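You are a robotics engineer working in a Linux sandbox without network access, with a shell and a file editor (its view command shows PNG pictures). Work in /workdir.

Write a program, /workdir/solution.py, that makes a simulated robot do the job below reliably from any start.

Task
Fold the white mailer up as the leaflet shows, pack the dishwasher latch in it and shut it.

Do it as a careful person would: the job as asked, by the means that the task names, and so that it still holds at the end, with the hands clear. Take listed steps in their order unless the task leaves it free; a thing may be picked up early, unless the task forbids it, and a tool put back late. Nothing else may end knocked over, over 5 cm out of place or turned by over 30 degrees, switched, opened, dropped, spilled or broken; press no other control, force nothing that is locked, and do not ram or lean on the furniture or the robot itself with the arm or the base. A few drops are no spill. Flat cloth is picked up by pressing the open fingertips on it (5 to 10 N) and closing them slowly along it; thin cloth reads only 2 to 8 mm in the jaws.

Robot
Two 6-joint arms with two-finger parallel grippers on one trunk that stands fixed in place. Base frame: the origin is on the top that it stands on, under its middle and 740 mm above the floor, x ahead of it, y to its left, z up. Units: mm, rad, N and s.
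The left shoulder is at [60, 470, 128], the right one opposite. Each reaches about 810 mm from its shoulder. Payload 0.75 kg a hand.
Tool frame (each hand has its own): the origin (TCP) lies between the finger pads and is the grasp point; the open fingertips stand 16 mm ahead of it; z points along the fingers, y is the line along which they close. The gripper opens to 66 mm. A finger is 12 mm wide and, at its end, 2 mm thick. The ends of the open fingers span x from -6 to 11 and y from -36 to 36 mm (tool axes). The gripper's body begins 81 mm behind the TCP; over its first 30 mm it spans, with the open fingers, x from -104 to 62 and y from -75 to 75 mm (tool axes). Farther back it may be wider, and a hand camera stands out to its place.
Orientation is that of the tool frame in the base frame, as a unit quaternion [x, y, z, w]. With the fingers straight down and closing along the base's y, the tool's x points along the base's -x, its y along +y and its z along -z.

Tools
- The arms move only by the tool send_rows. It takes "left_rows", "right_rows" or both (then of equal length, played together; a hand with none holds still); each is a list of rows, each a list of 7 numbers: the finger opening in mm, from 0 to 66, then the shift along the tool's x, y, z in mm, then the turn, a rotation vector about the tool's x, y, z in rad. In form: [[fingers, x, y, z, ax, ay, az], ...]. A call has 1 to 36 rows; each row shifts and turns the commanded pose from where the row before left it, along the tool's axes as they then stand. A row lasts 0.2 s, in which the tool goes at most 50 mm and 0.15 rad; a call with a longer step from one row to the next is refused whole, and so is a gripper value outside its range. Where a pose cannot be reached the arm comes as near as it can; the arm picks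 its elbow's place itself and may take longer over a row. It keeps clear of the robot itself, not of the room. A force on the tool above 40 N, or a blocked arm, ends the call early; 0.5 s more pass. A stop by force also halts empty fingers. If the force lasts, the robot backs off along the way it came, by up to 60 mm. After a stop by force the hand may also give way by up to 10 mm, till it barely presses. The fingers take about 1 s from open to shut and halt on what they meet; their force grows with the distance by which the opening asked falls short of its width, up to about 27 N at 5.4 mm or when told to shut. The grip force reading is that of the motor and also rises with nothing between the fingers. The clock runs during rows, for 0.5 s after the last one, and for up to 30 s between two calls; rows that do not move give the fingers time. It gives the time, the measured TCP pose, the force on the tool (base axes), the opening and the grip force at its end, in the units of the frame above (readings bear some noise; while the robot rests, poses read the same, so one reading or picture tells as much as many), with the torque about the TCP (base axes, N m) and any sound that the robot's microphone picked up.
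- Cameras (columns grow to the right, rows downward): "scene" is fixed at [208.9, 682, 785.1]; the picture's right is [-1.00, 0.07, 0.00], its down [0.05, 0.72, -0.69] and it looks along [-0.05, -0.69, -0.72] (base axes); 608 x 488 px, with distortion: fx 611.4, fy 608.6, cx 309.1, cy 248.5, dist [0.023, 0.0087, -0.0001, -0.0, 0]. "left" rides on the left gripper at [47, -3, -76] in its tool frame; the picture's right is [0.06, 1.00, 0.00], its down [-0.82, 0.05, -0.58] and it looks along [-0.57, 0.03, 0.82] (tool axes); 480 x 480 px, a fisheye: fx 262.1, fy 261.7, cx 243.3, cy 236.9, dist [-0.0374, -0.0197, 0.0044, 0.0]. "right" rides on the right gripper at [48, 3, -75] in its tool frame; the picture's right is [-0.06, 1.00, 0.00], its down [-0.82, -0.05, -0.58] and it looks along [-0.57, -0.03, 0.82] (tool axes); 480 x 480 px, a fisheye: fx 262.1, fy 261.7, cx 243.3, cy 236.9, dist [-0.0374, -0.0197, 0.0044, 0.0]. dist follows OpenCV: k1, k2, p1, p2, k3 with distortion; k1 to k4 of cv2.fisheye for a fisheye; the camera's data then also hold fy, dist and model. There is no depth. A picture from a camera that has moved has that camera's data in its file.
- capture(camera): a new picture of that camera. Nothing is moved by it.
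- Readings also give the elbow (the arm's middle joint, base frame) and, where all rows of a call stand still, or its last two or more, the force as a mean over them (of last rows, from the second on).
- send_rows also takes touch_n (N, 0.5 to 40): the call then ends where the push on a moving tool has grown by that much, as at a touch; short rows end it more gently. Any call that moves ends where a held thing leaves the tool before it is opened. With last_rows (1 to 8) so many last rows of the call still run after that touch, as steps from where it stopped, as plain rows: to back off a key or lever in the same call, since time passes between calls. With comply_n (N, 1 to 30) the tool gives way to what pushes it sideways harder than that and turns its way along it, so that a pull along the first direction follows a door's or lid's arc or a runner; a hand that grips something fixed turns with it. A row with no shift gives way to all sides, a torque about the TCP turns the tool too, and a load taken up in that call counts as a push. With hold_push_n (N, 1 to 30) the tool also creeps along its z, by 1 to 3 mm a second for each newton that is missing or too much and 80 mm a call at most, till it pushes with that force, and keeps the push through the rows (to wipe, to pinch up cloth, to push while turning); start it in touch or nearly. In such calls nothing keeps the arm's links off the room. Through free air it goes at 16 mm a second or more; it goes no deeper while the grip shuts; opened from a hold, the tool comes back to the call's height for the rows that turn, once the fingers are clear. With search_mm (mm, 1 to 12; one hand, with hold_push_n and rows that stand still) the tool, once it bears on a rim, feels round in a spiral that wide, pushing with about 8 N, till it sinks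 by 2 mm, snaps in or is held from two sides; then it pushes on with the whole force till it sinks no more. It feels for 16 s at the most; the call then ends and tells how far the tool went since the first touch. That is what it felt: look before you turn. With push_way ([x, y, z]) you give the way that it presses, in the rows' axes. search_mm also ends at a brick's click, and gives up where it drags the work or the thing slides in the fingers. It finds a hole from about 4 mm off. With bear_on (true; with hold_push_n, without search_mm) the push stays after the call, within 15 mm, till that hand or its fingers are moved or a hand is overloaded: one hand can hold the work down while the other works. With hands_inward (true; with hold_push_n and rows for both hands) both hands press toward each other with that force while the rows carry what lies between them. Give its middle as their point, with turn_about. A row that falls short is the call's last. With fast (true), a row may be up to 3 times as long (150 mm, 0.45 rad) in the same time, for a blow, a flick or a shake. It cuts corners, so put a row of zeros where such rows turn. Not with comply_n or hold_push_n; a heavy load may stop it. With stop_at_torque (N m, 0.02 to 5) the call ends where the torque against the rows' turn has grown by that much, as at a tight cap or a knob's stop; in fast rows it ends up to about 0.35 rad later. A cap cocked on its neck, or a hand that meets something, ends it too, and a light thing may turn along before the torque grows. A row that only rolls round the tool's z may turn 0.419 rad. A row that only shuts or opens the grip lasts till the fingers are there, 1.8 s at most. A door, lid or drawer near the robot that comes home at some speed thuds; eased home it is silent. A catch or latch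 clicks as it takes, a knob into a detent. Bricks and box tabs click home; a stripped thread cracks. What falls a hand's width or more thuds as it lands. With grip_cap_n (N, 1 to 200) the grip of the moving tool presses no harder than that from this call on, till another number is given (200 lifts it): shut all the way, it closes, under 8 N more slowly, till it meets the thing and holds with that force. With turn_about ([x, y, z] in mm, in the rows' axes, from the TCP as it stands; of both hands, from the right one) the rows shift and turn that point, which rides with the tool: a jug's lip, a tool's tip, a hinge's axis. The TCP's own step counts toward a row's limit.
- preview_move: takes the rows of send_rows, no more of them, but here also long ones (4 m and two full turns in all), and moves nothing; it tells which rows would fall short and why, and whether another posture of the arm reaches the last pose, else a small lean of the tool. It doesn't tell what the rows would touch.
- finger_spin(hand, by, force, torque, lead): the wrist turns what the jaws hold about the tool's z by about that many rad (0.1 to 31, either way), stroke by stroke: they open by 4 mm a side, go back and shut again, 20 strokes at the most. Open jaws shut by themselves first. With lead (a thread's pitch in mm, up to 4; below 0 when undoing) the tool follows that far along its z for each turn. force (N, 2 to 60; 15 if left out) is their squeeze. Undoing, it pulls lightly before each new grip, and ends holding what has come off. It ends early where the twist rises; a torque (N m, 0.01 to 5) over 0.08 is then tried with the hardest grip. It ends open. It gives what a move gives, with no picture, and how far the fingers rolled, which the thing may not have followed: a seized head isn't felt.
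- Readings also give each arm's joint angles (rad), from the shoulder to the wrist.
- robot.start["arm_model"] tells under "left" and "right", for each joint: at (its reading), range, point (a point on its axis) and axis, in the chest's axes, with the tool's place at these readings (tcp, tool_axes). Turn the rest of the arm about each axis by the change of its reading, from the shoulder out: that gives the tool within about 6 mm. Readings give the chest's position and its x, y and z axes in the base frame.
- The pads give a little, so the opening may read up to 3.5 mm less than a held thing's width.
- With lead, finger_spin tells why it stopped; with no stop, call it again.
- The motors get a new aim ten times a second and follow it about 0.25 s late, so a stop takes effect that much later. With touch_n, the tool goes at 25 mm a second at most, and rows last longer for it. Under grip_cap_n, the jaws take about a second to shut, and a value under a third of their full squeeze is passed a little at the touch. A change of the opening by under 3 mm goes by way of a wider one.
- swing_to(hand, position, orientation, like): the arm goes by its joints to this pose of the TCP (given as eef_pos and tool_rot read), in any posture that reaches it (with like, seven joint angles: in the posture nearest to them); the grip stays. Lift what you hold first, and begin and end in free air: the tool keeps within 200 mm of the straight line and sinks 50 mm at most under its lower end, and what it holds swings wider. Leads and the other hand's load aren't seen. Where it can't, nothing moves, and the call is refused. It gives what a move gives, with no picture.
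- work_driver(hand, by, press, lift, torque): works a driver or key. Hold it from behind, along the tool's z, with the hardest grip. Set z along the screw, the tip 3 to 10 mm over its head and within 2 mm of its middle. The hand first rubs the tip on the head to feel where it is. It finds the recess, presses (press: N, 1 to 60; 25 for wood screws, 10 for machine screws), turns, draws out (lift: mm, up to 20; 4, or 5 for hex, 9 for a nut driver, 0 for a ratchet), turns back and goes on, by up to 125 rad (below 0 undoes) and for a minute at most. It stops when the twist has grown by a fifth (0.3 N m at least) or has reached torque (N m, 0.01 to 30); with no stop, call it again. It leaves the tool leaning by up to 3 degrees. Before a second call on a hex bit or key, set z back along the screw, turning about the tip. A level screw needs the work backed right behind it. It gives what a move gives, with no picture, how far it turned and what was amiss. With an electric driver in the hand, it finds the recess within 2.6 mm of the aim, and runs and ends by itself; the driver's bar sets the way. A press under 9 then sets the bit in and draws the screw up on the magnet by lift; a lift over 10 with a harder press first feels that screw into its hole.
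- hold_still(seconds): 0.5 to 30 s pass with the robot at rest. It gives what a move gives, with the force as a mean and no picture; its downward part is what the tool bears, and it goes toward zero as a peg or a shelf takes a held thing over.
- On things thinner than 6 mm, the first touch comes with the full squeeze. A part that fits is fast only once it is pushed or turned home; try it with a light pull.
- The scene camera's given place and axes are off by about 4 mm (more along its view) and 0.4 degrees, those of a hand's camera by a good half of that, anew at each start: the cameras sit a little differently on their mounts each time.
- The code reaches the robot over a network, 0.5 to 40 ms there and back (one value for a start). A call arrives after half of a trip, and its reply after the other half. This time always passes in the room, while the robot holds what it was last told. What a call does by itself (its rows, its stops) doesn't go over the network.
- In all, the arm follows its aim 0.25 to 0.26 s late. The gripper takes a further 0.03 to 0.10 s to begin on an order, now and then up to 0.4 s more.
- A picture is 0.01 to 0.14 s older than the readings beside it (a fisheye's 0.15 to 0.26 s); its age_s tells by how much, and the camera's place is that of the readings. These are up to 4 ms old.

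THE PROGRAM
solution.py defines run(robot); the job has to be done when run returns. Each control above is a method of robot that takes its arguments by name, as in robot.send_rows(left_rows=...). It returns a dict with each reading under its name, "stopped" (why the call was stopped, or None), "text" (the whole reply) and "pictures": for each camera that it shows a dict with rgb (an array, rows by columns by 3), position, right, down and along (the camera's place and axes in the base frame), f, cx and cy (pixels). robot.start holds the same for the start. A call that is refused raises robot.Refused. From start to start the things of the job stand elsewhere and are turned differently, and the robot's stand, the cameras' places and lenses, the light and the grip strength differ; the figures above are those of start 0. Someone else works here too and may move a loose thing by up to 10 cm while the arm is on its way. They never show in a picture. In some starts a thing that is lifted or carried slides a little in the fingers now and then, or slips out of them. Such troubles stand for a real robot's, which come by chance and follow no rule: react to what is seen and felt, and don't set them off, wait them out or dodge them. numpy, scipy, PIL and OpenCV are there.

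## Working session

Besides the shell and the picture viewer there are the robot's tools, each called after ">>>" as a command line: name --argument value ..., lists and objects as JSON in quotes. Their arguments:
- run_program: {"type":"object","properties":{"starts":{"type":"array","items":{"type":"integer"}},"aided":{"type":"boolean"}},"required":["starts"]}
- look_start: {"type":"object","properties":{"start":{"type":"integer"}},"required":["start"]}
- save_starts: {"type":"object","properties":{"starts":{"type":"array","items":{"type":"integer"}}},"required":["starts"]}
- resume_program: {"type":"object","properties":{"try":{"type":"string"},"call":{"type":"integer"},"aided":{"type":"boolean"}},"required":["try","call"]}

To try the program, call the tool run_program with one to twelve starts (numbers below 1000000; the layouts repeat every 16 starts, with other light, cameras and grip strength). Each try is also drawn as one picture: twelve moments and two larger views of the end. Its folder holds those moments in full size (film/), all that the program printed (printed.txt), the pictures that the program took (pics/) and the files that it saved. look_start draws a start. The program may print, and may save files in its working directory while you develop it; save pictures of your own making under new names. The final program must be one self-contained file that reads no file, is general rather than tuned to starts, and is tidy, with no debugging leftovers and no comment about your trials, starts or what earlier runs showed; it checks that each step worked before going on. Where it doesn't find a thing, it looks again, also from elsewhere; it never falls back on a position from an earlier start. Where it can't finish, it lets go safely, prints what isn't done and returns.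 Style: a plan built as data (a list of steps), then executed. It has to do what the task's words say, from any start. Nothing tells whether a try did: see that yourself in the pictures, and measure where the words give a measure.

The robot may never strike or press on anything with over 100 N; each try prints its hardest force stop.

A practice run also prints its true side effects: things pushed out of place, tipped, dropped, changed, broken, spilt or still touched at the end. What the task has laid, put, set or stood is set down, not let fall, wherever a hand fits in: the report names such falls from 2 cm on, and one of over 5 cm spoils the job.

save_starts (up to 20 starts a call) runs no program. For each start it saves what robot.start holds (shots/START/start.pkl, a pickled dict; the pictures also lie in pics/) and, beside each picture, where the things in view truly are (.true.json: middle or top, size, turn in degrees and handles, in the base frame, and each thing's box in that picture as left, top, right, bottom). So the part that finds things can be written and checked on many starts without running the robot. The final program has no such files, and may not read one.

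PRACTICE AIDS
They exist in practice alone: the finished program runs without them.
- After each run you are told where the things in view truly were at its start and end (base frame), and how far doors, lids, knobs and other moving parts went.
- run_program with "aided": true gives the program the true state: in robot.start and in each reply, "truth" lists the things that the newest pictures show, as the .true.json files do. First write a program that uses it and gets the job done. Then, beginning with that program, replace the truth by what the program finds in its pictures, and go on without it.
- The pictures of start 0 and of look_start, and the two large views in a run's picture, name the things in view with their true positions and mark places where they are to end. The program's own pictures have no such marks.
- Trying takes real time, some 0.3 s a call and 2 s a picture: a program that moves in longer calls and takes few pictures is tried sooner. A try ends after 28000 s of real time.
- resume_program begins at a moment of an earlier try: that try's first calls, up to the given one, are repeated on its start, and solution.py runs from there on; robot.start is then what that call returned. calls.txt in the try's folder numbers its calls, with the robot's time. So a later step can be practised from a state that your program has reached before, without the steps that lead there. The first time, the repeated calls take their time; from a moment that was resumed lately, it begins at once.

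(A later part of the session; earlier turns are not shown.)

>>> run_program --starts '[117,118,119,120,125,96,121,122,129,131]'

```text
start 117: the program ran to its end; ended at 1086 s after 535 calls; force stops 0; side effects: none; picture: runs/080_start117/film.png
truly, at the start (base frame, mm): white mailer middle [137.0, -112.0, 2.0], turned 77.0 degrees; dishwasher latch middle [57.0, 242.0, 12.0], turned -146.0 degrees; white mailer inside top [133.0, -111.0, 3.0], turned 77.0 degrees; white mailer right front ear middle [242.0, -19.0, 2.0], turned to -0.0 degrees (shut 90.0, open 0.0); white mailer right inner wall middle [177.0, 60.0, 2.0], turned to 0.0 degrees (shut 90.0, open 0.0); white mailer right wall top middle [171.0, 32.0, 2.0], turned to 0.0 degrees (shut 90.0, open 0.0); white mailer front wall middle [217.0, -130.0, 2.0], turned to 0.0 degrees (shut 90.0, open 0.0); white mailer right outer wall middle [164.0, 4.0, 2.0], turned to -0.0 degrees (shut 90.0, open 0.0); white mailer left front ear middle [190.0, -242.0, 2.0], turned to -0.0 degrees (shut 90.0, open 0.0); white mailer left outer wall middle [110.0, -228.0, 2.0], turned to -0.0 degrees (shut 90.0, open 0.0); white mailer left wall top middle [104.0, -256.0, 2.0], turned to 0.0 degrees (shut 90.0, open 0.0); white mailer right back ear middle [85.0, 18.0, 2.0], turned to 0.0 degrees (shut 90.0, open 0.0); white mailer left inner wall middle [97.0, -283.0, 2.0], turned to 0.0 degrees (shut 90.0, open 0.0); white mailer back wall middle [57.0, -93.0, 2.0], turned to -0.0 degrees (shut 90.0, open 0.0); white mailer left back ear middle [33.0, -205.0, 2.0], turned to 0.0 degrees (shut 90.0, open 0.0); white mailer right lid wing middle [0.0, 23.0, 2.0], turned to 0.0 degrees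 (shut 90.0, open 0.0)
truly, at the end (base frame, mm): white mailer right wall top middle [233.0, 44.0, 52.0], turned to 93.8 degrees (shut 90.0, open 0.0); white mailer left wall top middle [156.0, -119.0, 53.0], turned to 88.5 degrees (shut 90.0, open 0.0); white mailer right lid wing middle [229.0, 36.0, 32.0], turned to 92.9 degrees (shut 90.0, open 0.0); white mailer right outer wall middle [234.0, 47.0, 27.0], turned to 89.5 degrees (shut 90.0, open 0.0); white mailer right inner wall middle [231.0, 41.0, 27.0], turned to 85.4 degrees (shut 90.0, open 0.0); white mailer left lid wing middle [159.0, -112.0, 32.0], turned to 89.7 degrees (shut 90.0, open 0.0); white mailer lid middle [194.0, -37.0, 50.0], turned to 90.9 degrees (shut 90.0, open 0.0); white mailer left outer wall middle [154.0, -122.0, 27.0], turned to 89.4 degrees (shut 90.0, open 0.0); white mailer left inner wall middle [157.0, -116.0, 28.0], turned to 90.6 degrees (shut 90.0, open 0.0); white mailer front wall middle [247.0, -62.0, 27.0], turned to 85.3 degrees (shut 90.0, open 0.0); white mailer tuck flap middle [243.0, -60.0, 26.0], turned to 88.5 degrees (shut 90.0, open 0.0); white mailer back wall middle [144.0, -14.0, 27.0], turned to 91.5 degrees (shut 90.0, open 0.0)
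truly, parts that move: white mailer right front ear turns from 90 (shut) to 0 (open) degrees: -0 at the start, -24.7 to 160.4 on the way, 89.4 at the end; white mailer right inner wall turns from 90 (shut) to 0 (open) degrees: 0 at the start, 0 to 109.8 on the way, 85.4 at the end; white mailer right wall top turns from 90 (shut) to 0 (open) degrees: 0 at the start, 0 to 96.3 on the way, 93.8 at the end; white mailer front wall turns from 90 (shut) to 0 (open) degrees: 0 at the start, 0 to 145 on the way, 85.3 at the end; white mailer right outer wall turns from 90 (shut) to 0 (open) degrees: -0 at the start, -0.1 to 90.8 on the way, 89.5 at the end; white mailer left front ear turns from 90 (shut) to 0 (open) degrees: -0 at the start, -24.7 to 158 on the way, 89.4 at the end; white mailer left outer wall turns from 90 (shut) to 0 (open) degrees: -0 at the start, -0 to 89.9 on the way, 89.4 at the end; white mailer left wall top turns from 90 (shut) to 0 (open) degrees: 0 at the start, 0 to 101.2 on the way, 88.5 at the end
The latch is packed and the mailer is shut.

start 118: the program ran to its end; ended at 1073 s after 532 calls; force stops 0; side effects: none; picture: runs/080_start118/film.png
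truly, at the start (base frame, mm): white mailer middle [151.0, -111.0, 2.0], turned 111.0 degrees; dishwasher latch middle [170.0, 201.0, 12.0], turned -95.0 degrees; white mailer inside top [147.0, -113.0, 3.0], turned 111.0 degrees; white mailer left front ear middle [267.0, -190.0, 2.0], turned to -0.0 degrees (shut 90.0, open 0.0); white mailer right front ear middle [186.0, 24.0, 2.0], turned to -0.0 degrees (shut 90.0, open 0.0); white mailer left inner wall middle [213.0, -276.0, 2.0], turned to 0.0 degrees (shut 90.0, open 0.0); white mailer left wall top middle [203.0, -250.0, 2.0], turned to 0.0 degrees (shut 90.0, open 0.0); white mailer front wall middle [228.0, -83.0, 2.0], turned to 0.0 degrees (shut 90.0, open 0.0); white mailer left outer wall middle [193.0, -223.0, 2.0], turned to -0.0 degrees (shut 90.0, open 0.0); white mailer right outer wall middle [109.0, 0.0, 2.0], turned to -0.0 degrees (shut 90.0, open 0.0); white mailer left back ear middle [116.0, -247.0, 2.0], turned to 0.0 degrees (shut 90.0, open 0.0); white mailer right wall top middle [99.0, 27.0, 2.0], turned to 0.0 degrees (shut 90.0, open 0.0); white mailer right inner wall middle [89.0, 54.0, 2.0], turned to 0.0 degrees (shut 90.0, open 0.0); white mailer back wall middle [74.0, -140.0, 2.0], turned to -0.0 degrees (shut 90.0, open 0.0); white mailer right back ear middle [35.0, -32.0, 2.0], turned to 0.0 degrees (shut 90.0, open 0.0); white mailer left lid wing middle [33.0, -263.0, 2.0], turned to 0.0 degrees (shut 90.0, open 0.0)
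truly, at the end (base frame, mm): white mailer right wall top middle [232.0, 46.0, 52.0], turned to 93.8 degrees (shut 90.0, open 0.0); white mailer left wall top middle [155.0, -118.0, 53.0], turned to 81.8 degrees (shut 90.0, open 0.0); white mailer right lid wing middle [228.0, 37.0, 32.0], turned to 93.6 degrees (shut 90.0, open 0.0); white mailer right outer wall middle [233.0, 49.0, 27.0], turned to 89.5 degrees (shut 90.0, open 0.0); white mailer right inner wall middle [230.0, 42.0, 27.0], turned to 85.4 degrees (shut 90.0, open 0.0); white mailer left lid wing middle [159.0, -111.0, 32.0], turned to 89.3 degrees (shut 90.0, open 0.0); white mailer left inner wall middle [157.0, -114.0, 28.0], turned to 97.3 degrees (shut 90.0, open 0.0); white mailer left outer wall middle [154.0, -121.0, 27.0], turned to 89.5 degrees (shut 90.0, open 0.0); white mailer lid middle [193.0, -36.0, 50.0], turned to 91.1 degrees (shut 90.0, open 0.0); white mailer front wall middle [246.0, -60.0, 27.0], turned to 87.2 degrees (shut 90.0, open 0.0); white mailer tuck flap middle [242.0, -59.0, 26.0], turned to 88.3 degrees (shut 90.0, open 0.0); white mailer back wall middle [143.0, -12.0, 27.0], turned to 91.3 degrees (shut 90.0, open 0.0)
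truly, parts that move: white mailer left front ear turns from 90 (shut) to 0 (open) degrees: -0 at the start, -24.5 to 158.3 on the way, 89.5 at the end; white mailer right front ear turns from 90 (shut) to 0 (open) degrees: -0 at the start, -24.5 to 156.5 on the way, 89.5 at the end; white mailer left inner wall turns from 90 (shut) to 0 (open) degrees: 0 at the start, 0 to 109.4 on the way, 97.3 at the end; white mailer left wall top turns from 90 (shut) to 0 (open) degrees: 0 at the start, 0 to 100.6 on the way, 81.8 at the end; white mailer front wall turns from 90 (shut) to 0 (open) degrees: 0 at the start, 0 to 145 on the way, 87.2 at the end; white mailer left outer wall turns from 90 (shut) to 0 (open) degrees: -0 at the start, -0.1 to 89.9 on the way, 89.5 at the end; white mailer right outer wall turns from 90 (shut) to 0 (open) degrees: -0 at the start, -0.1 to 90.5 on the way, 89.5 at the end; white mailer left back ear turns from 90 (shut) to 0 (open) degrees: 0 at the start, -4.4 to 153.9 on the way, 89.5 at the end
The latch is packed and the mailer is shut.

start 119: the program ran to its end; ended at 1089 s after 535 calls; force stops 0; side effects: none; picture: runs/080_start119/film.png
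truly, at the start (base frame, mm): white mailer middle [196.0, -85.0, 2.0], turned 66.0 degrees; white mailer inside top [192.0, -84.0, 3.0], turned 66.0 degrees; white mailer right inner wall middle [267.0, 76.0, 2.0], turned to 0.0 degrees (shut 90.0, open 0.0); white mailer right wall top middle [256.0, 50.0, 2.0], turned to 0.0 degrees (shut 90.0, open 0.0); white mailer right front ear middle [316.0, -13.0, 2.0], turned to -0.0 degrees (shut 90.0, open 0.0); white mailer right outer wall middle [244.0, 24.0, 2.0], turned to -0.0 degrees (shut 90.0, open 0.0); white mailer right back ear middle [168.0, 52.0, 2.0], turned to 0.0 degrees (shut 90.0, open 0.0); white mailer front wall middle [271.0, -118.0, 2.0], turned to 0.0 degrees (shut 90.0, open 0.0); white mailer left front ear middle [224.0, -223.0, 2.0], turned to -0.0 degrees (shut 90.0, open 0.0); white mailer back wall middle [121.0, -52.0, 2.0], turned to -0.0 degrees (shut 90.0, open 0.0); white mailer left outer wall middle [148.0, -194.0, 2.0], turned to -0.0 degrees (shut 90.0, open 0.0); white mailer right lid wing middle [86.0, 73.0, 2.0], turned to 0.0 degrees (shut 90.0, open 0.0); white mailer left wall top middle [136.0, -221.0, 2.0], turned to 0.0 degrees (shut 90.0, open 0.0); white mailer left inner wall middle [125.0, -247.0, 2.0], turned to 0.0 degrees (shut 90.0, open 0.0); white mailer left back ear middle [76.0, -158.0, 2.0], turned to 0.0 degrees (shut 90.0, open 0.0); white mailer lid middle [47.0, -20.0, 2.0], turned to -0.0 degrees (shut 90.0, open 0.0)
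truly, at the end (base frame, mm): white mailer right wall top middle [228.0, 48.0, 52.0], turned to 95.0 degrees (shut 90.0, open 0.0); white mailer left wall top middle [154.0, -117.0, 53.0], turned to 81.9 degrees (shut 90.0, open 0.0); white mailer right lid wing middle [225.0, 39.0, 32.0], turned to 93.1 degrees (shut 90.0, open 0.0); white mailer right outer wall middle [229.0, 51.0, 27.0], turned to 89.5 degrees (shut 90.0, open 0.0); white mailer right inner wall middle [226.0, 45.0, 27.0], turned to 85.1 degrees (shut 90.0, open 0.0); white mailer left front ear middle [185.0, -131.0, 28.0], turned to 89.5 degrees (shut 90.0, open 0.0); white mailer left lid wing middle [159.0, -109.0, 32.0], turned to 93.0 degrees (shut 90.0, open 0.0); white mailer left inner wall middle [156.0, -113.0, 28.0], turned to 97.2 degrees (shut 90.0, open 0.0); white mailer lid middle [191.0, -34.0, 50.0], turned to 90.9 degrees (shut 90.0, open 0.0); white mailer left outer wall middle [153.0, -120.0, 27.0], turned to 89.5 degrees (shut 90.0, open 0.0); white mailer front wall middle [245.0, -58.0, 27.0], turned to 85.4 degrees (shut 90.0, open 0.0); white mailer tuck flap middle [241.0, -56.0, 26.0], turned to 88.5 degrees (shut 90.0, open 0.0); white mailer back wall middle [140.0, -12.0, 27.0], turned to 91.5 degrees (shut 90.0, open 0.0)
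truly, parts that move: white mailer right inner wall turns from 90 (shut) to 0 (open) degrees: 0 at the start, 0 to 108.8 on the way, 85.1 at the end; white mailer right wall top turns from 90 (shut) to 0 (open) degrees: 0 at the start, 0 to 99 on the way, 95 at the end; white mailer right front ear turns from 90 (shut) to 0 (open) degrees: -0 at the start, -27.2 to 157.1 on the way, 89.5 at the end; white mailer right outer wall turns from 90 (shut) to 0 (open) degrees: -0 at the start, -0.1 to 90.6 on the way, 89.5 at the end; white mailer right back ear turns from 90 (shut) to 0 (open) degrees: 0 at the start, -6.1 to 153.6 on the way, 89.5 at the end; white mailer front wall turns from 90 (shut) to 0 (open) degrees: 0 at the start, 0 to 145.9 on the way, 85.4 at the end; white mailer left front ear turns from 90 (shut) to 0 (open) degrees: -0 at the start, -27.2 to 156 on the way, 89.5 at the end; white mailer back wall turns from 90 (shut) to 0 (open) degrees: -0 at the start, -0 to 91.5 on the way, 91.5 at the end
The latch is packed and the mailer is shut.

start 120: the program ran to its end; ended at 1051 s after 526 calls; force stops 0; side effects: none; picture: runs/080_start120/film.png
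truly, at the start (base frame, mm): white mailer middle [117.0, -155.0, 2.0], turned 81.0 degrees; dishwasher latch middle [155.0, 166.0, 12.0], turned -10.0 degrees; white mailer inside top [113.0, -154.0, 3.0], turned 81.0 degrees; white mailer left front ear middle [178.0, -281.0, 2.0], turned to -0.0 degrees (shut 90.0, open 0.0); white mailer front wall middle [198.0, -168.0, 2.0], turned to 0.0 degrees (shut 90.0, open 0.0); white mailer left wall top middle [93.0, -301.0, 2.0], turned to 0.0 degrees (shut 90.0, open 0.0); white mailer left inner wall middle [89.0, -329.0, 2.0], turned to 0.0 degrees (shut 90.0, open 0.0); white mailer left outer wall middle [98.0, -272.0, 2.0], turned to -0.0 degrees (shut 90.0, open 0.0); white mailer right front ear middle [215.0, -55.0, 2.0], turned to -0.0 degrees (shut 90.0, open 0.0); white mailer left back ear middle [19.0, -255.0, 2.0], turned to 0.0 degrees (shut 90.0, open 0.0); white mailer back wall middle [36.0, -142.0, 2.0], turned to -0.0 degrees (shut 90.0, open 0.0); white mailer right outer wall middle [136.0, -37.0, 2.0], turned to -0.0 degrees (shut 90.0, open 0.0)
truly, at the end (base frame, mm): white mailer right wall top middle [225.0, 45.0, 52.0], turned to 95.0 degrees (shut 90.0, open 0.0); white mailer left wall top middle [148.0, -118.0, 53.0], turned to 81.8 degrees (shut 90.0, open 0.0); white mailer right lid wing middle [222.0, 37.0, 32.0], turned to 92.1 degrees (shut 90.0, open 0.0); white mailer right outer wall middle [227.0, 48.0, 27.0], turned to 89.5 degrees (shut 90.0, open 0.0); white mailer right inner wall middle [224.0, 42.0, 27.0], turned to 85.2 degrees (shut 90.0, open 0.0); white mailer left lid wing middle [152.0, -111.0, 32.0], turned to 88.8 degrees (shut 90.0, open 0.0); white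 mailer lid middle [187.0, -36.0, 50.0], turned to 90.9 degrees (shut 90.0, open 0.0); white mailer left inner wall middle [150.0, -115.0, 28.0], turned to 97.4 degrees (shut 90.0, open 0.0); white mailer left outer wall middle [147.0, -121.0, 27.0], turned to 89.5 degrees (shut 90.0, open 0.0); white mailer front wall middle [239.0, -61.0, 27.0], turned to 86.2 degrees (shut 90.0, open 0.0); white mailer tuck flap middle [236.0, -59.0, 26.0], turned to 88.5 degrees (shut 90.0, open 0.0); white mailer back wall middle [136.0, -13.0, 27.0], turned to 91.5 degrees (shut 90.0, open 0.0)
truly, parts that move: white mailer left front ear turns from 90 (shut) to 0 (open) degrees: -0 at the start, -26.1 to 155.9 on the way, 89.5 at the end; white mailer front wall turns from 90 (shut) to 0 (open) degrees: 0 at the start, 0 to 145.5 on the way, 86.2 at the end; white mailer left wall top turns from 90 (shut) to 0 (open) degrees: 0 at the start, 0 to 97.4 on the way, 81.8 at the end; white mailer left inner wall turns from 90 (shut) to 0 (open) degrees: 0 at the start, 0 to 108.5 on the way, 97.4 at the end; white mailer left outer wall turns from 90 (shut) to 0 (open) degrees: -0 at the start, -0 to 90.2 on the way, 89.5 at the end; white mailer right front ear turns from 90 (shut) to 0 (open) degrees: -0 at the start, -26.1 to 156.6 on the way, 89.5 at the end; white mailer left back ear turns from 90 (shut) to 0 (open) degrees: 0 at the start, -4.6 to 153.3 on the way, 89.5 at the end; white mailer back wall turns from 90 (shut) to 0 (open) degrees: -0 at the start, -0 to 91.5 on the way, 91.5 at the end
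The latch is packed and the mailer is shut.

start 125: the program ran to its end; ended at 571 s after 322 calls; force stops 0; side effects: none; picture: runs/080_start125/film.png
truly, at the start (base frame, mm): white mailer middle [202.0, -15.0, 2.0], turned 125.0 degrees; dishwasher latch middle [105.0, 213.0, 12.0], turned -47.0 degrees; white mailer inside top [198.0, -18.0, 3.0], turned 125.0 degrees; white mailer left front ear middle [333.0, -63.0, 2.0], turned to -0.0 degrees (shut 90.0, open 0.0); white mailer left outer wall middle [270.0, -113.0, 2.0], turned to -0.0 degrees (shut 90.0, open 0.0); white mailer left wall top middle [286.0, -137.0, 2.0], turned to 0.0 degrees (shut 90.0, open 0.0); white mailer front wall middle [269.0, 31.0, 2.0], turned to 0.0 degrees (shut 90.0, open 0.0); white mailer left inner wall middle [302.0, -160.0, 2.0], turned to 0.0 degrees (shut 90.0, open 0.0); white mailer left back ear middle [201.0, -156.0, 2.0], turned to 0.0 degrees (shut 90.0, open 0.0); white mailer back wall middle [134.0, -62.0, 2.0], turned to -0.0 degrees (shut 90.0, open 0.0); white mailer right front ear middle [203.0, 125.0, 2.0], turned to -0.0 degrees (shut 90.0, open 0.0); white mailer right outer wall middle [134.0, 82.0, 2.0], turned to -0.0 degrees (shut 90.0, open 0.0); white mailer left lid wing middle [124.0, -192.0, 2.0], turned to 0.0 degrees (shut 90.0, open 0.0); white mailer right wall top middle [117.0, 106.0, 2.0], turned to 0.0 degrees (shut 90.0, open 0.0); white mailer lid middle [68.0, -108.0, 2.0], turned to -0.0 degrees (shut 90.0, open 0.0); white mailer right back ear middle [70.0, 33.0, 2.0], turned to 0.0 degrees (shut 90.0, open 0.0)
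truly, at the end (base frame, mm): white mailer middle [213.0, -112.0, 2.0], turned 65.0 degrees; dishwasher latch middle [105.0, 213.0, 12.0], turned -47.0 degrees; white mailer inside top [209.0, -111.0, 3.0], turned 65.0 degrees; white mailer right lid wing middle [188.0, 11.0, 107.0], turned to 1.4 degrees (shut 90.0, open 0.0); white mailer tuck flap middle [133.0, -74.0, 181.0], turned to 0.0 degrees (shut 90.0, open 0.0); white mailer left lid wing middle [102.0, -171.0, 108.0], turned to 3.9 degrees (shut 90.0, open 0.0); white mailer lid middle [145.0, -80.0, 106.0], turned to 1.0 degrees (shut 90.0, open 0.0); white mailer right inner wall middle [277.0, 23.0, 46.0], turned to 1.4 degrees (shut 90.0, open 0.0); white mailer left front ear middle [220.0, -242.0, 25.0], turned to -10.9 degrees (shut 90.0, open 0.0); white mailer right back ear middle [218.0, -15.0, 30.0], turned to 89.9 degrees (shut 90.0, open 0.0); white mailer left inner wall middle [137.0, -271.0, 4.0], turned to 1.3 degrees (shut 90.0, open 0.0); white mailer right wall top middle [274.0, 17.0, 19.0], turned to 59.7 degrees (shut 90.0, open 0.0); white mailer left wall top middle [149.0, -246.0, 2.0], turned to 1.2 degrees (shut 90.0, open 0.0); white mailer left outer wall middle [162.0, -220.0, 2.0], turned to 0.7 degrees (shut 90.0, open 0.0); white mailer left back ear middle [108.0, -190.0, 25.0], turned to -0.8 degrees (shut 90.0, open 0.0); white mailer right outer wall middle [263.0, -6.0, 8.0], turned to 15.4 degrees (shut 90.0, open 0.0)
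truly, parts that move: white mailer left front ear turns from 90 (shut) to 0 (open) degrees: -0 at the start, -24.7 to -0 on the way, -10.9 at the end; white mailer left outer wall turns from 90 (shut) to 0 (open) degrees: -0 at the start, -0 to 2.4 on the way, 0.7 at the end; white mailer left wall top turns from 90 (shut) to 0 (open) degrees: 0 at the start, 0 to 1.8 on the way, 1.2 at the end; white mailer front wall turns from 90 (shut) to 0 (open) degrees: 0 at the start, 0 to 145 on the way, 86.6 at the end; white mailer left inner wall turns from 90 (shut) to 0 (open) degrees: 0 at the start, 0 to 1.4 on the way, 1.3 at the end; white mailer left back ear turns from 90 (shut) to 0 (open) degrees: 0 at the start, -6.5 to 0.1 on the way, -0.8 at the end; white mailer back wall turns from 90 (shut) to 0 (open) degrees: -0 at the start, -0 to 81.5 on the way, 79.2 at the end; white mailer right front ear turns from 90 (shut) to 0 (open) degrees: -0 at the start, -24.7 to 156.7 on the way, 92.5 at the end
Trying to crease the left wall: the top panel rests at 145 degrees.
Trying to crease the left wall: the top panel rests at 146 degrees.
Trying to crease the left wall: the top panel rests at 126 degrees.
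Not done: crease the left wall; roll the left wall over; lock the left wall; turn the right side to the hands; fold the right ears in; crease the right wall; roll the right wall over; lock the right wall; fold the right wing in; turn the left side to the hands; fold the left wing in; pack the latch; crease the lid; shut the lid
The job is not finished.

start 96: the program ran to its end; ended at 1049 s after 530 calls; force stops 0; side effects: none; picture: runs/080_start96/film.png
truly, at the start (base frame, mm): white mailer middle [142.0, -12.0, 2.0], turned 84.0 degrees; dishwasher latch middle [146.0, 270.0, 12.0], turned -144.0 degrees; white mailer inside top [138.0, -11.0, 3.0], turned 84.0 degrees; white mailer front wall middle [223.0, -21.0, 2.0], turned to 0.0 degrees (shut 90.0, open 0.0); white mailer right front ear middle [235.0, 93.0, 2.0], turned to -0.0 degrees (shut 90.0, open 0.0); white mailer left front ear middle [210.0, -134.0, 2.0], turned to -0.0 degrees (shut 90.0, open 0.0); white mailer right outer wall middle [155.0, 107.0, 2.0], turned to -0.0 degrees (shut 90.0, open 0.0); white mailer right wall top middle [159.0, 135.0, 2.0], turned to 0.0 degrees (shut 90.0, open 0.0); white mailer left outer wall middle [129.0, -130.0, 2.0], turned to -0.0 degrees (shut 90.0, open 0.0); white mailer right inner wall middle [162.0, 164.0, 2.0], turned to 0.0 degrees (shut 90.0, open 0.0); white mailer left wall top middle [126.0, -158.0, 2.0], turned to 0.0 degrees (shut 90.0, open 0.0); white mailer left inner wall middle [123.0, -187.0, 2.0], turned to 0.0 degrees (shut 90.0, open 0.0); white mailer back wall middle [61.0, -2.0, 2.0], turned to -0.0 degrees (shut 90.0, open 0.0); white mailer right back ear middle [75.0, 111.0, 2.0], turned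 to 0.0 degrees (shut 90.0, open 0.0); white mailer left back ear middle [49.0, -117.0, 2.0], turned to 0.0 degrees (shut 90.0, open 0.0); white mailer lid middle [-19.0, 6.0, 2.0], turned to -0.0 degrees (shut 90.0, open 0.0)
truly, at the end (base frame, mm): white mailer right wall top middle [229.0, 46.0, 53.0], turned to 87.2 degrees (shut 90.0, open 0.0); white mailer left wall top middle [152.0, -118.0, 53.0], turned to 81.8 degrees (shut 90.0, open 0.0); white mailer right lid wing middle [225.0, 38.0, 32.0], turned to 91.4 degrees (shut 90.0, open 0.0); white mailer right outer wall middle [230.0, 49.0, 27.0], turned to 89.4 degrees (shut 90.0, open 0.0); white mailer right inner wall middle [227.0, 42.0, 28.0], turned to 92.0 degrees (shut 90.0, open 0.0); white mailer left lid wing middle [157.0, -109.0, 32.0], turned to 94.2 degrees (shut 90.0, open 0.0); white mailer left inner wall middle [154.0, -114.0, 28.0], turned to 97.3 degrees (shut 90.0, open 0.0); white mailer left outer wall middle [151.0, -121.0, 27.0], turned to 89.5 degrees (shut 90.0, open 0.0); white mailer lid middle [190.0, -36.0, 50.0], turned to 90.9 degrees (shut 90.0, open 0.0); white mailer front wall middle [242.0, -60.0, 27.0], turned to 88.1 degrees (shut 90.0, open 0.0); white mailer tuck flap middle [239.0, -59.0, 26.0], turned to 88.6 degrees (shut 90.0, open 0.0); white mailer back wall middle [140.0, -12.0, 27.0], turned to 91.5 degrees (shut 90.0, open 0.0)
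truly, parts that move: white mailer front wall turns from 90 (shut) to 0 (open) degrees: 0 at the start, 0 to 144.4 on the way, 88.1 at the end; white mailer right front ear turns from 90 (shut) to 0 (open) degrees: -0 at the start, -23 to 155 on the way, 89.6 at the end; white mailer left front ear turns from 90 (shut) to 0 (open) degrees: -0 at the start, -23 to 156.5 on the way, 89.5 at the end; white mailer right outer wall turns from 90 (shut) to 0 (open) degrees: -0 at the start, -0.1 to 90.5 on the way, 89.4 at the end; white mailer right wall top turns from 90 (shut) to 0 (open) degrees: 0 at the start, 0 to 101.1 on the way, 87.2 at the end; white mailer left outer wall turns from 90 (shut) to 0 (open) degrees: -0 at the start, -0.6 to 90.5 on the way, 89.5 at the end; white mailer right inner wall turns from 90 (shut) to 0 (open) degrees: 0 at the start, 0 to 109.1 on the way, 92 at the end; white mailer left wall top turns from 90 (shut) to 0 (open) degrees: 0 at the start, 0 to 98.3 on the way, 81.8 at the end
The latch is packed and the mailer is shut.

start 121: the program ran to its end; ended at 1145 s after 572 calls; force stops 1, the hardest at 40 N; side effects: none; picture: runs/080_start121/film.png
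truly, at the start (base frame, mm): white mailer middle [239.0, -42.0, 2.0], turned 101.0 degrees; dishwasher latch middle [283.0, 200.0, 12.0], turned 150.0 degrees; white mailer inside top [235.0, -43.0, 3.0], turned 101.0 degrees; white mailer left front ear middle [340.0, -138.0, 2.0], turned to -0.0 degrees (shut 90.0, open 0.0); white mailer front wall middle [319.0, -26.0, 2.0], turned to 0.0 degrees (shut 90.0, open 0.0); white mailer left outer wall middle [262.0, -159.0, 2.0], turned to -0.0 degrees (shut 90.0, open 0.0); white mailer left wall top middle [268.0, -187.0, 2.0], turned to 0.0 degrees (shut 90.0, open 0.0); white mailer left inner wall middle [273.0, -215.0, 2.0], turned to 0.0 degrees (shut 90.0, open 0.0); white mailer left back ear middle [182.0, -170.0, 2.0], turned to 0.0 degrees (shut 90.0, open 0.0); white mailer back wall middle [158.0, -58.0, 2.0], turned to -0.0 degrees (shut 90.0, open 0.0); white mailer right front ear middle [295.0, 86.0, 2.0], turned to -0.0 degrees (shut 90.0, open 0.0); white mailer right inner wall middle [204.0, 131.0, 2.0], turned to 0.0 degrees (shut 90.0, open 0.0); white mailer right wall top middle [209.0, 103.0, 2.0], turned to 0.0 degrees (shut 90.0, open 0.0); white mailer right outer wall middle [215.0, 75.0, 2.0], turned to -0.0 degrees (shut 90.0, open 0.0); white mailer left lid wing middle [98.0, -173.0, 2.0], turned to 0.0 degrees (shut 90.0, open 0.0); white mailer right back ear middle [137.0, 54.0, 2.0], turned to 0.0 degrees (shut 90.0, open 0.0)
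truly, at the end (base frame, mm): white mailer right wall top middle [233.0, 48.0, 53.0], turned to 87.4 degrees (shut 90.0, open 0.0); white mailer left wall top middle [159.0, -117.0, 53.0], turned to 85.1 degrees (shut 90.0, open 0.0); white mailer right lid wing middle [230.0, 39.0, 32.0], turned to 94.1 degrees (shut 90.0, open 0.0); white mailer right outer wall middle [235.0, 51.0, 27.0], turned to 89.5 degrees (shut 90.0, open 0.0); white mailer right inner wall middle [232.0, 45.0, 28.0], turned to 92.7 degrees (shut 90.0, open 0.0); white mailer left lid wing middle [163.0, -108.0, 32.0], turned to 93.0 degrees (shut 90.0, open 0.0); white mailer left inner wall middle [161.0, -113.0, 28.0], turned to 94.1 degrees (shut 90.0, open 0.0); white mailer left outer wall middle [158.0, -120.0, 27.0], turned to 89.5 degrees (shut 90.0, open 0.0); white mailer lid middle [196.0, -34.0, 50.0], turned to 90.9 degrees (shut 90.0, open 0.0); white mailer front wall middle [249.0, -58.0, 27.0], turned to 85.9 degrees (shut 90.0, open 0.0); white mailer tuck flap middle [245.0, -56.0, 26.0], turned to 88.5 degrees (shut 90.0, open 0.0); white mailer back wall middle [145.0, -11.0, 27.0], turned to 91.5 degrees (shut 90.0, open 0.0)
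truly, parts that move: white mailer left front ear turns from 90 (shut) to 0 (open) degrees: -0 at the start, -27.1 to 158.4 on the way, 89.4 at the end; white mailer front wall turns from 90 (shut) to 0 (open) degrees: 0 at the start, 0 to 145.9 on the way, 85.9 at the end; white mailer left outer wall turns from 90 (shut) to 0 (open) degrees: -0 at the start, -0 to 90.2 on the way, 89.5 at the end; white mailer left wall top turns from 90 (shut) to 0 (open) degrees: 0 at the start, 0 to 103.4 on the way, 85.1 at the end; white mailer left inner wall turns from 90 (shut) to 0 (open) degrees: 0 at the start, 0 to 108.9 on the way, 94.1 at the end; white mailer left back ear turns from 90 (shut) to 0 (open) degrees: 0 at the start, -5.8 to 151.7 on the way, 89.5 at the end; white mailer back wall turns from 90 (shut) to 0 (open) degrees: -0 at the start, -0 to 91.5 on the way, 91.5 at the end; white mailer right front ear turns from 90 (shut) to 0 (open) degrees: -0 at the start, -27.1 to 156.6 on the way, 89.7 at the end
Trying to roll the right wall over: the move was stopped: stopped in row 5 (right hand): the force on the tool passed its limit at 40 N (the readings are from after the stop); the commanded pose is now the measured one.
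The latch is packed and the mailer is shut.

start 122: the program ran to its end; ended at 773 s after 443 calls; force stops 0; side effects: none; picture: runs/080_start122/film.png
truly, at the start (base frame, mm): white mailer middle [192.0, -127.0, 2.0], turned 83.0 degrees; dishwasher latch middle [75.0, 308.0, 12.0], turned 117.0 degrees; white mailer inside top [188.0, -126.0, 3.0], turned 83.0 degrees; white mailer left front ear middle [257.0, -251.0, 2.0], turned to -0.0 degrees (shut 90.0, open 0.0); white mailer right inner wall middle [215.0, 48.0, 2.0], turned to 0.0 degrees (shut 90.0, open 0.0); white mailer front wall middle [273.0, -137.0, 2.0], turned to 0.0 degrees (shut 90.0, open 0.0); white mailer right front ear middle [287.0, -24.0, 2.0], turned to -0.0 degrees (shut 90.0, open 0.0); white mailer right wall top middle [211.0, 20.0, 2.0], turned to 0.0 degrees (shut 90.0, open 0.0); white mailer left outer wall middle [177.0, -245.0, 2.0], turned to -0.0 degrees (shut 90.0, open 0.0); white mailer left wall top middle [173.0, -273.0, 2.0], turned to 0.0 degrees (shut 90.0, open 0.0); white mailer right outer wall middle [207.0, -9.0, 2.0], turned to -0.0 degrees (shut 90.0, open 0.0); white mailer left inner wall middle [169.0, -302.0, 2.0], turned to 0.0 degrees (shut 90.0, open 0.0); white mailer left back ear middle [97.0, -230.0, 2.0], turned to 0.0 degrees (shut 90.0, open 0.0); white mailer back wall middle [110.0, -116.0, 2.0], turned to -0.0 degrees (shut 90.0, open 0.0); white mailer right back ear middle [127.0, -3.0, 2.0], turned to 0.0 degrees (shut 90.0, open 0.0); white mailer left lid wing middle [16.0, -205.0, 2.0], turned to 0.0 degrees (shut 90.0, open 0.0)
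truly, at the end (base frame, mm): white mailer middle [205.0, -130.0, 2.0], turned 65.0 degrees; dishwasher latch middle [68.0, 245.0, 12.0], turned 135.0 degrees; white mailer inside top [202.0, -129.0, 3.0], turned 65.0 degrees; white mailer right lid wing middle [178.0, -7.0, 107.0], turned to 1.3 degrees (shut 90.0, open 0.0); white mailer tuck flap middle [123.0, -91.0, 181.0], turned to 0.1 degrees (shut 90.0, open 0.0); white mailer left lid wing middle [95.0, -189.0, 107.0], turned to 6.3 degrees (shut 90.0, open 0.0); white mailer lid middle [136.0, -98.0, 106.0], turned to 0.0 degrees (shut 90.0, open 0.0); white mailer right inner wall middle [248.0, -38.0, 57.0], turned to 72.0 degrees (shut 90.0, open 0.0); white mailer right wall top middle [258.0, -17.0, 45.0], turned to 35.3 degrees (shut 90.0, open 0.0); white mailer left front ear middle [216.0, -261.0, 25.0], turned to -11.6 degrees (shut 90.0, open 0.0); white mailer right back ear middle [210.0, -32.0, 30.0], turned to 87.4 degrees (shut 90.0, open 0.0); white mailer left inner wall middle [131.0, -290.0, 3.0], turned to 0.8 degrees (shut 90.0, open 0.0); white mailer right outer wall middle [251.0, -31.0, 22.0], turned to 52.2 degrees (shut 90.0, open 0.0); white mailer left wall top middle [143.0, -264.0, 2.0], turned to 0.7 degrees (shut 90.0, open 0.0); white mailer left outer wall middle [155.0, -238.0, 2.0], turned to 0.5 degrees (shut 90.0, open 0.0); white mailer left back ear middle [101.0, -208.0, 25.0], turned to -0.8 degrees (shut 90.0, open 0.0)
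truly, parts that move: white mailer left front ear turns from 90 (shut) to 0 (open) degrees: -0 at the start, -25.9 to 0.1 on the way, -11.6 at the end; white mailer right inner wall turns from 90 (shut) to 0 (open) degrees: 0 at the start, 0 to 123.3 on the way, 72 at the end; white mailer front wall turns from 90 (shut) to 0 (open) degrees: 0 at the start, 0 to 145.5 on the way, 83 at the end; white mailer right front ear turns from 90 (shut) to 0 (open) degrees: -0 at the start, -25.9 to 156.3 on the way, 88.1 at the end; white mailer right wall top turns from 90 (shut) to 0 (open) degrees: 0 at the start, 0 to 62.7 on the way, 35.3 at the end; white mailer left outer wall turns from 90 (shut) to 0 (open) degrees: -0 at the start, -0.7 to 2.3 on the way, 0.5 at the end; white mailer left wall top turns from 90 (shut) to 0 (open) degrees: 0 at the start, 0 to 1.6 on the way, 0.7 at the end; white mailer right outer wall turns from 90 (shut) to 0 (open) degrees: -0 at the start, -0.1 to 90.6 on the way, 52.2 at the end
Trying to roll the left wall over: the outer panel rests at 51 degrees.
Trying to roll the left wall over: the outer panel rests at 50 degrees.
Trying to roll the left wall over: the outer panel rests at 50 degrees.
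Not done: roll the left wall over; lock the left wall; turn the right side to the hands; fold the right ears in; crease the right wall; roll the right wall over; lock the right wall; fold the right wing in; turn the left side to the hands; fold the left wing in; pack the latch; crease the lid; shut the lid
The job is not finished.

start 129: the program ran to its end; ended at 1051 s after 530 calls; force stops 0; side effects: none; picture: runs/080_start129/film.png
truly, at the start (base frame, mm): white mailer middle [165.0, -120.0, 2.0], turned 101.0 degrees; dishwasher latch middle [149.0, 223.0, 12.0], turned -95.0 degrees; white mailer inside top [161.0, -121.0, 3.0], turned 101.0 degrees; white mailer right front ear middle [223.0, 8.0, 2.0], turned to -0.0 degrees (shut 90.0, open 0.0); white mailer front wall middle [246.0, -105.0, 2.0], turned to 0.0 degrees (shut 90.0, open 0.0); white mailer right wall top middle [138.0, 25.0, 2.0], turned to 0.0 degrees (shut 90.0, open 0.0); white mailer right outer wall middle [143.0, -3.0, 2.0], turned to -0.0 degrees (shut 90.0, open 0.0); white mailer right inner wall middle [132.0, 53.0, 2.0], turned to 0.0 degrees (shut 90.0, open 0.0); white mailer left front ear middle [266.0, -217.0, 2.0], turned to -0.0 degrees (shut 90.0, open 0.0); white mailer left inner wall middle [198.0, -293.0, 2.0], turned to 0.0 degrees (shut 90.0, open 0.0); white mailer left wall top middle [193.0, -265.0, 2.0], turned to 0.0 degrees (shut 90.0, open 0.0); white mailer left outer wall middle [187.0, -237.0, 2.0], turned to -0.0 degrees (shut 90.0, open 0.0); white mailer right back ear middle [65.0, -22.0, 2.0], turned to 0.0 degrees (shut 90.0, open 0.0); white mailer left back ear middle [107.0, -247.0, 2.0], turned to 0.0 degrees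 (shut 90.0, open 0.0); white mailer back wall middle [85.0, -135.0, 2.0], turned to -0.0 degrees (shut 90.0, open 0.0); white mailer left lid wing middle [23.0, -249.0, 2.0], turned to 0.0 degrees (shut 90.0, open 0.0)
truly, at the end (base frame, mm): white mailer right wall top middle [239.0, 55.0, 52.0], turned to 95.0 degrees (shut 90.0, open 0.0); white mailer left wall top middle [161.0, -108.0, 53.0], turned to 81.0 degrees (shut 90.0, open 0.0); white mailer right lid wing middle [236.0, 46.0, 32.0], turned to 93.3 degrees (shut 90.0, open 0.0); white mailer right outer wall middle [241.0, 58.0, 27.0], turned to 89.5 degrees (shut 90.0, open 0.0); white mailer right inner wall middle [238.0, 51.0, 27.0], turned to 84.5 degrees (shut 90.0, open 0.0); white mailer left lid wing middle [166.0, -101.0, 32.0], turned to 91.6 degrees (shut 90.0, open 0.0); white mailer left inner wall middle [163.0, -105.0, 29.0], turned to 98.1 degrees (shut 90.0, open 0.0); white mailer lid middle [200.0, -27.0, 50.0], turned to 90.9 degrees (shut 90.0, open 0.0); white mailer left outer wall middle [160.0, -111.0, 27.0], turned to 89.5 degrees (shut 90.0, open 0.0); white mailer front wall middle [253.0, -52.0, 27.0], turned to 85.4 degrees (shut 90.0, open 0.0); white mailer tuck flap middle [249.0, -50.0, 26.0], turned to 88.5 degrees (shut 90.0, open 0.0); white mailer back wall middle [150.0, -3.0, 27.0], turned to 91.5 degrees (shut 90.0, open 0.0)
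truly, parts that move: white mailer right front ear turns from 90 (shut) to 0 (open) degrees: -0 at the start, -27.9 to 159.6 on the way, 89.4 at the end; white mailer front wall turns from 90 (shut) to 0 (open) degrees: 0 at the start, 0 to 146.3 on the way, 85.4 at the end; white mailer right wall top turns from 90 (shut) to 0 (open) degrees: 0 at the start, 0 to 95.1 on the way, 95 at the end; white mailer right outer wall turns from 90 (shut) to 0 (open) degrees: -0 at the start, -0.1 to 90.6 on the way, 89.5 at the end; white mailer right inner wall turns from 90 (shut) to 0 (open) degrees: 0 at the start, 0 to 109.2 on the way, 84.5 at the end; white mailer left front ear turns from 90 (shut) to 0 (open) degrees: -0 at the start, -27.9 to 160.4 on the way, 89.5 at the end; white mailer left inner wall turns from 90 (shut) to 0 (open) degrees: 0 at the start, 0 to 109 on the way, 98.1 at the end; white mailer left wall top turns from 90 (shut) to 0 (open) degrees: 0 at the start, 0 to 97.4 on the way, 81 at the end
The latch is packed and the mailer is shut.

start 131: the program ran to its end; ended at 1068 s after 540 calls; force stops 0; side effects: none; picture: runs/080_start131/film.png
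truly, at the start (base frame, mm): white mailer middle [184.0, -114.0, 2.0], turned 78.0 degrees; dishwasher latch middle [182.0, 199.0, 12.0], turned 51.0 degrees; white mailer inside top [180.0, -113.0, 3.0], turned 78.0 degrees; white mailer right front ear middle [286.0, -18.0, 2.0], turned to -0.0 degrees (shut 90.0, open 0.0); white mailer right inner wall middle [220.0, 59.0, 2.0], turned to 0.0 degrees (shut 90.0, open 0.0); white mailer right wall top middle [214.0, 31.0, 2.0], turned to 0.0 degrees (shut 90.0, open 0.0); white mailer right outer wall middle [208.0, 3.0, 2.0], turned to -0.0 degrees (shut 90.0, open 0.0); white mailer left front ear middle [239.0, -242.0, 2.0], turned to -0.0 degrees (shut 90.0, open 0.0); white mailer front wall middle [264.0, -130.0, 2.0], turned to 0.0 degrees (shut 90.0, open 0.0); white mailer right back ear middle [128.0, 15.0, 2.0], turned to 0.0 degrees (shut 90.0, open 0.0); white mailer left outer wall middle [159.0, -230.0, 2.0], turned to -0.0 degrees (shut 90.0, open 0.0); white mailer left wall top middle [154.0, -258.0, 2.0], turned to 0.0 degrees (shut 90.0, open 0.0); white mailer left inner wall middle [148.0, -286.0, 2.0], turned to 0.0 degrees (shut 90.0, open 0.0); white mailer left back ear middle [81.0, -209.0, 2.0], turned to 0.0 degrees (shut 90.0, open 0.0); white mailer back wall middle [103.0, -97.0, 2.0], turned to -0.0 degrees (shut 90.0, open 0.0); white mailer right lid wing middle [44.0, 18.0, 2.0], turned to 0.0 degrees (shut 90.0, open 0.0)
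truly, at the end (base frame, mm): white mailer right wall top middle [238.0, 43.0, 53.0], turned to 84.6 degrees (shut 90.0, open 0.0); white mailer left wall top middle [163.0, -121.0, 53.0], turned to 82.2 degrees (shut 90.0, open 0.0); white mailer right lid wing middle [235.0, 34.0, 32.0], turned to 92.6 degrees (shut 90.0, open 0.0); white mailer right outer wall middle [240.0, 46.0, 27.0], turned to 89.5 degrees (shut 90.0, open 0.0); white mailer right inner wall middle [237.0, 39.0, 28.0], turned to 94.6 degrees (shut 90.0, open 0.0); white mailer left lid wing middle [167.0, -113.0, 32.0], turned to 92.3 degrees (shut 90.0, open 0.0); white mailer left inner wall middle [164.0, -117.0, 28.0], turned to 96.9 degrees (shut 90.0, open 0.0); white mailer left outer wall middle [161.0, -124.0, 27.0], turned to 89.5 degrees (shut 90.0, open 0.0); white mailer lid middle [200.0, -39.0, 50.0], turned to 90.9 degrees (shut 90.0, open 0.0); white mailer front wall middle [254.0, -64.0, 27.0], turned to 85.4 degrees (shut 90.0, open 0.0); white mailer tuck flap middle [250.0, -61.0, 26.0], turned to 88.5 degrees (shut 90.0, open 0.0); white mailer back wall middle [150.0, -16.0, 27.0], turned to 91.5 degrees (shut 90.0, open 0.0)
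truly, parts that move: white mailer right front ear turns from 90 (shut) to 0 (open) degrees: -0 at the start, -22.6 to 157 on the way, 89.4 at the end; white mailer right inner wall turns from 90 (shut) to 0 (open) degrees: 0 at the start, 0 to 109.1 on the way, 94.6 at the end; white mailer right wall top turns from 90 (shut) to 0 (open) degrees: 0 at the start, 0 to 100.7 on the way, 84.6 at the end; white mailer right outer wall turns from 90 (shut) to 0 (open) degrees: -0 at the start, -0.1 to 90.5 on the way, 89.5 at the end; white mailer left front ear turns from 90 (shut) to 0 (open) degrees: -0 at the start, -22.6 to 158.1 on the way, 89.4 at the end; white mailer front wall turns from 90 (shut) to 0 (open) degrees: 0 at the start, 0 to 144.3 on the way, 85.4 at the end; white mailer right back ear turns from 90 (shut) to 0 (open) degrees: 0 at the start, -5.3 to 152.5 on the way, 89.5 at the end; white mailer left outer wall turns from 90 (shut) to 0 (open) degrees: -0 at the start, -0 to 90.5 on the way, 89.5 at the end
The latch is packed and the mailer is shut.
```

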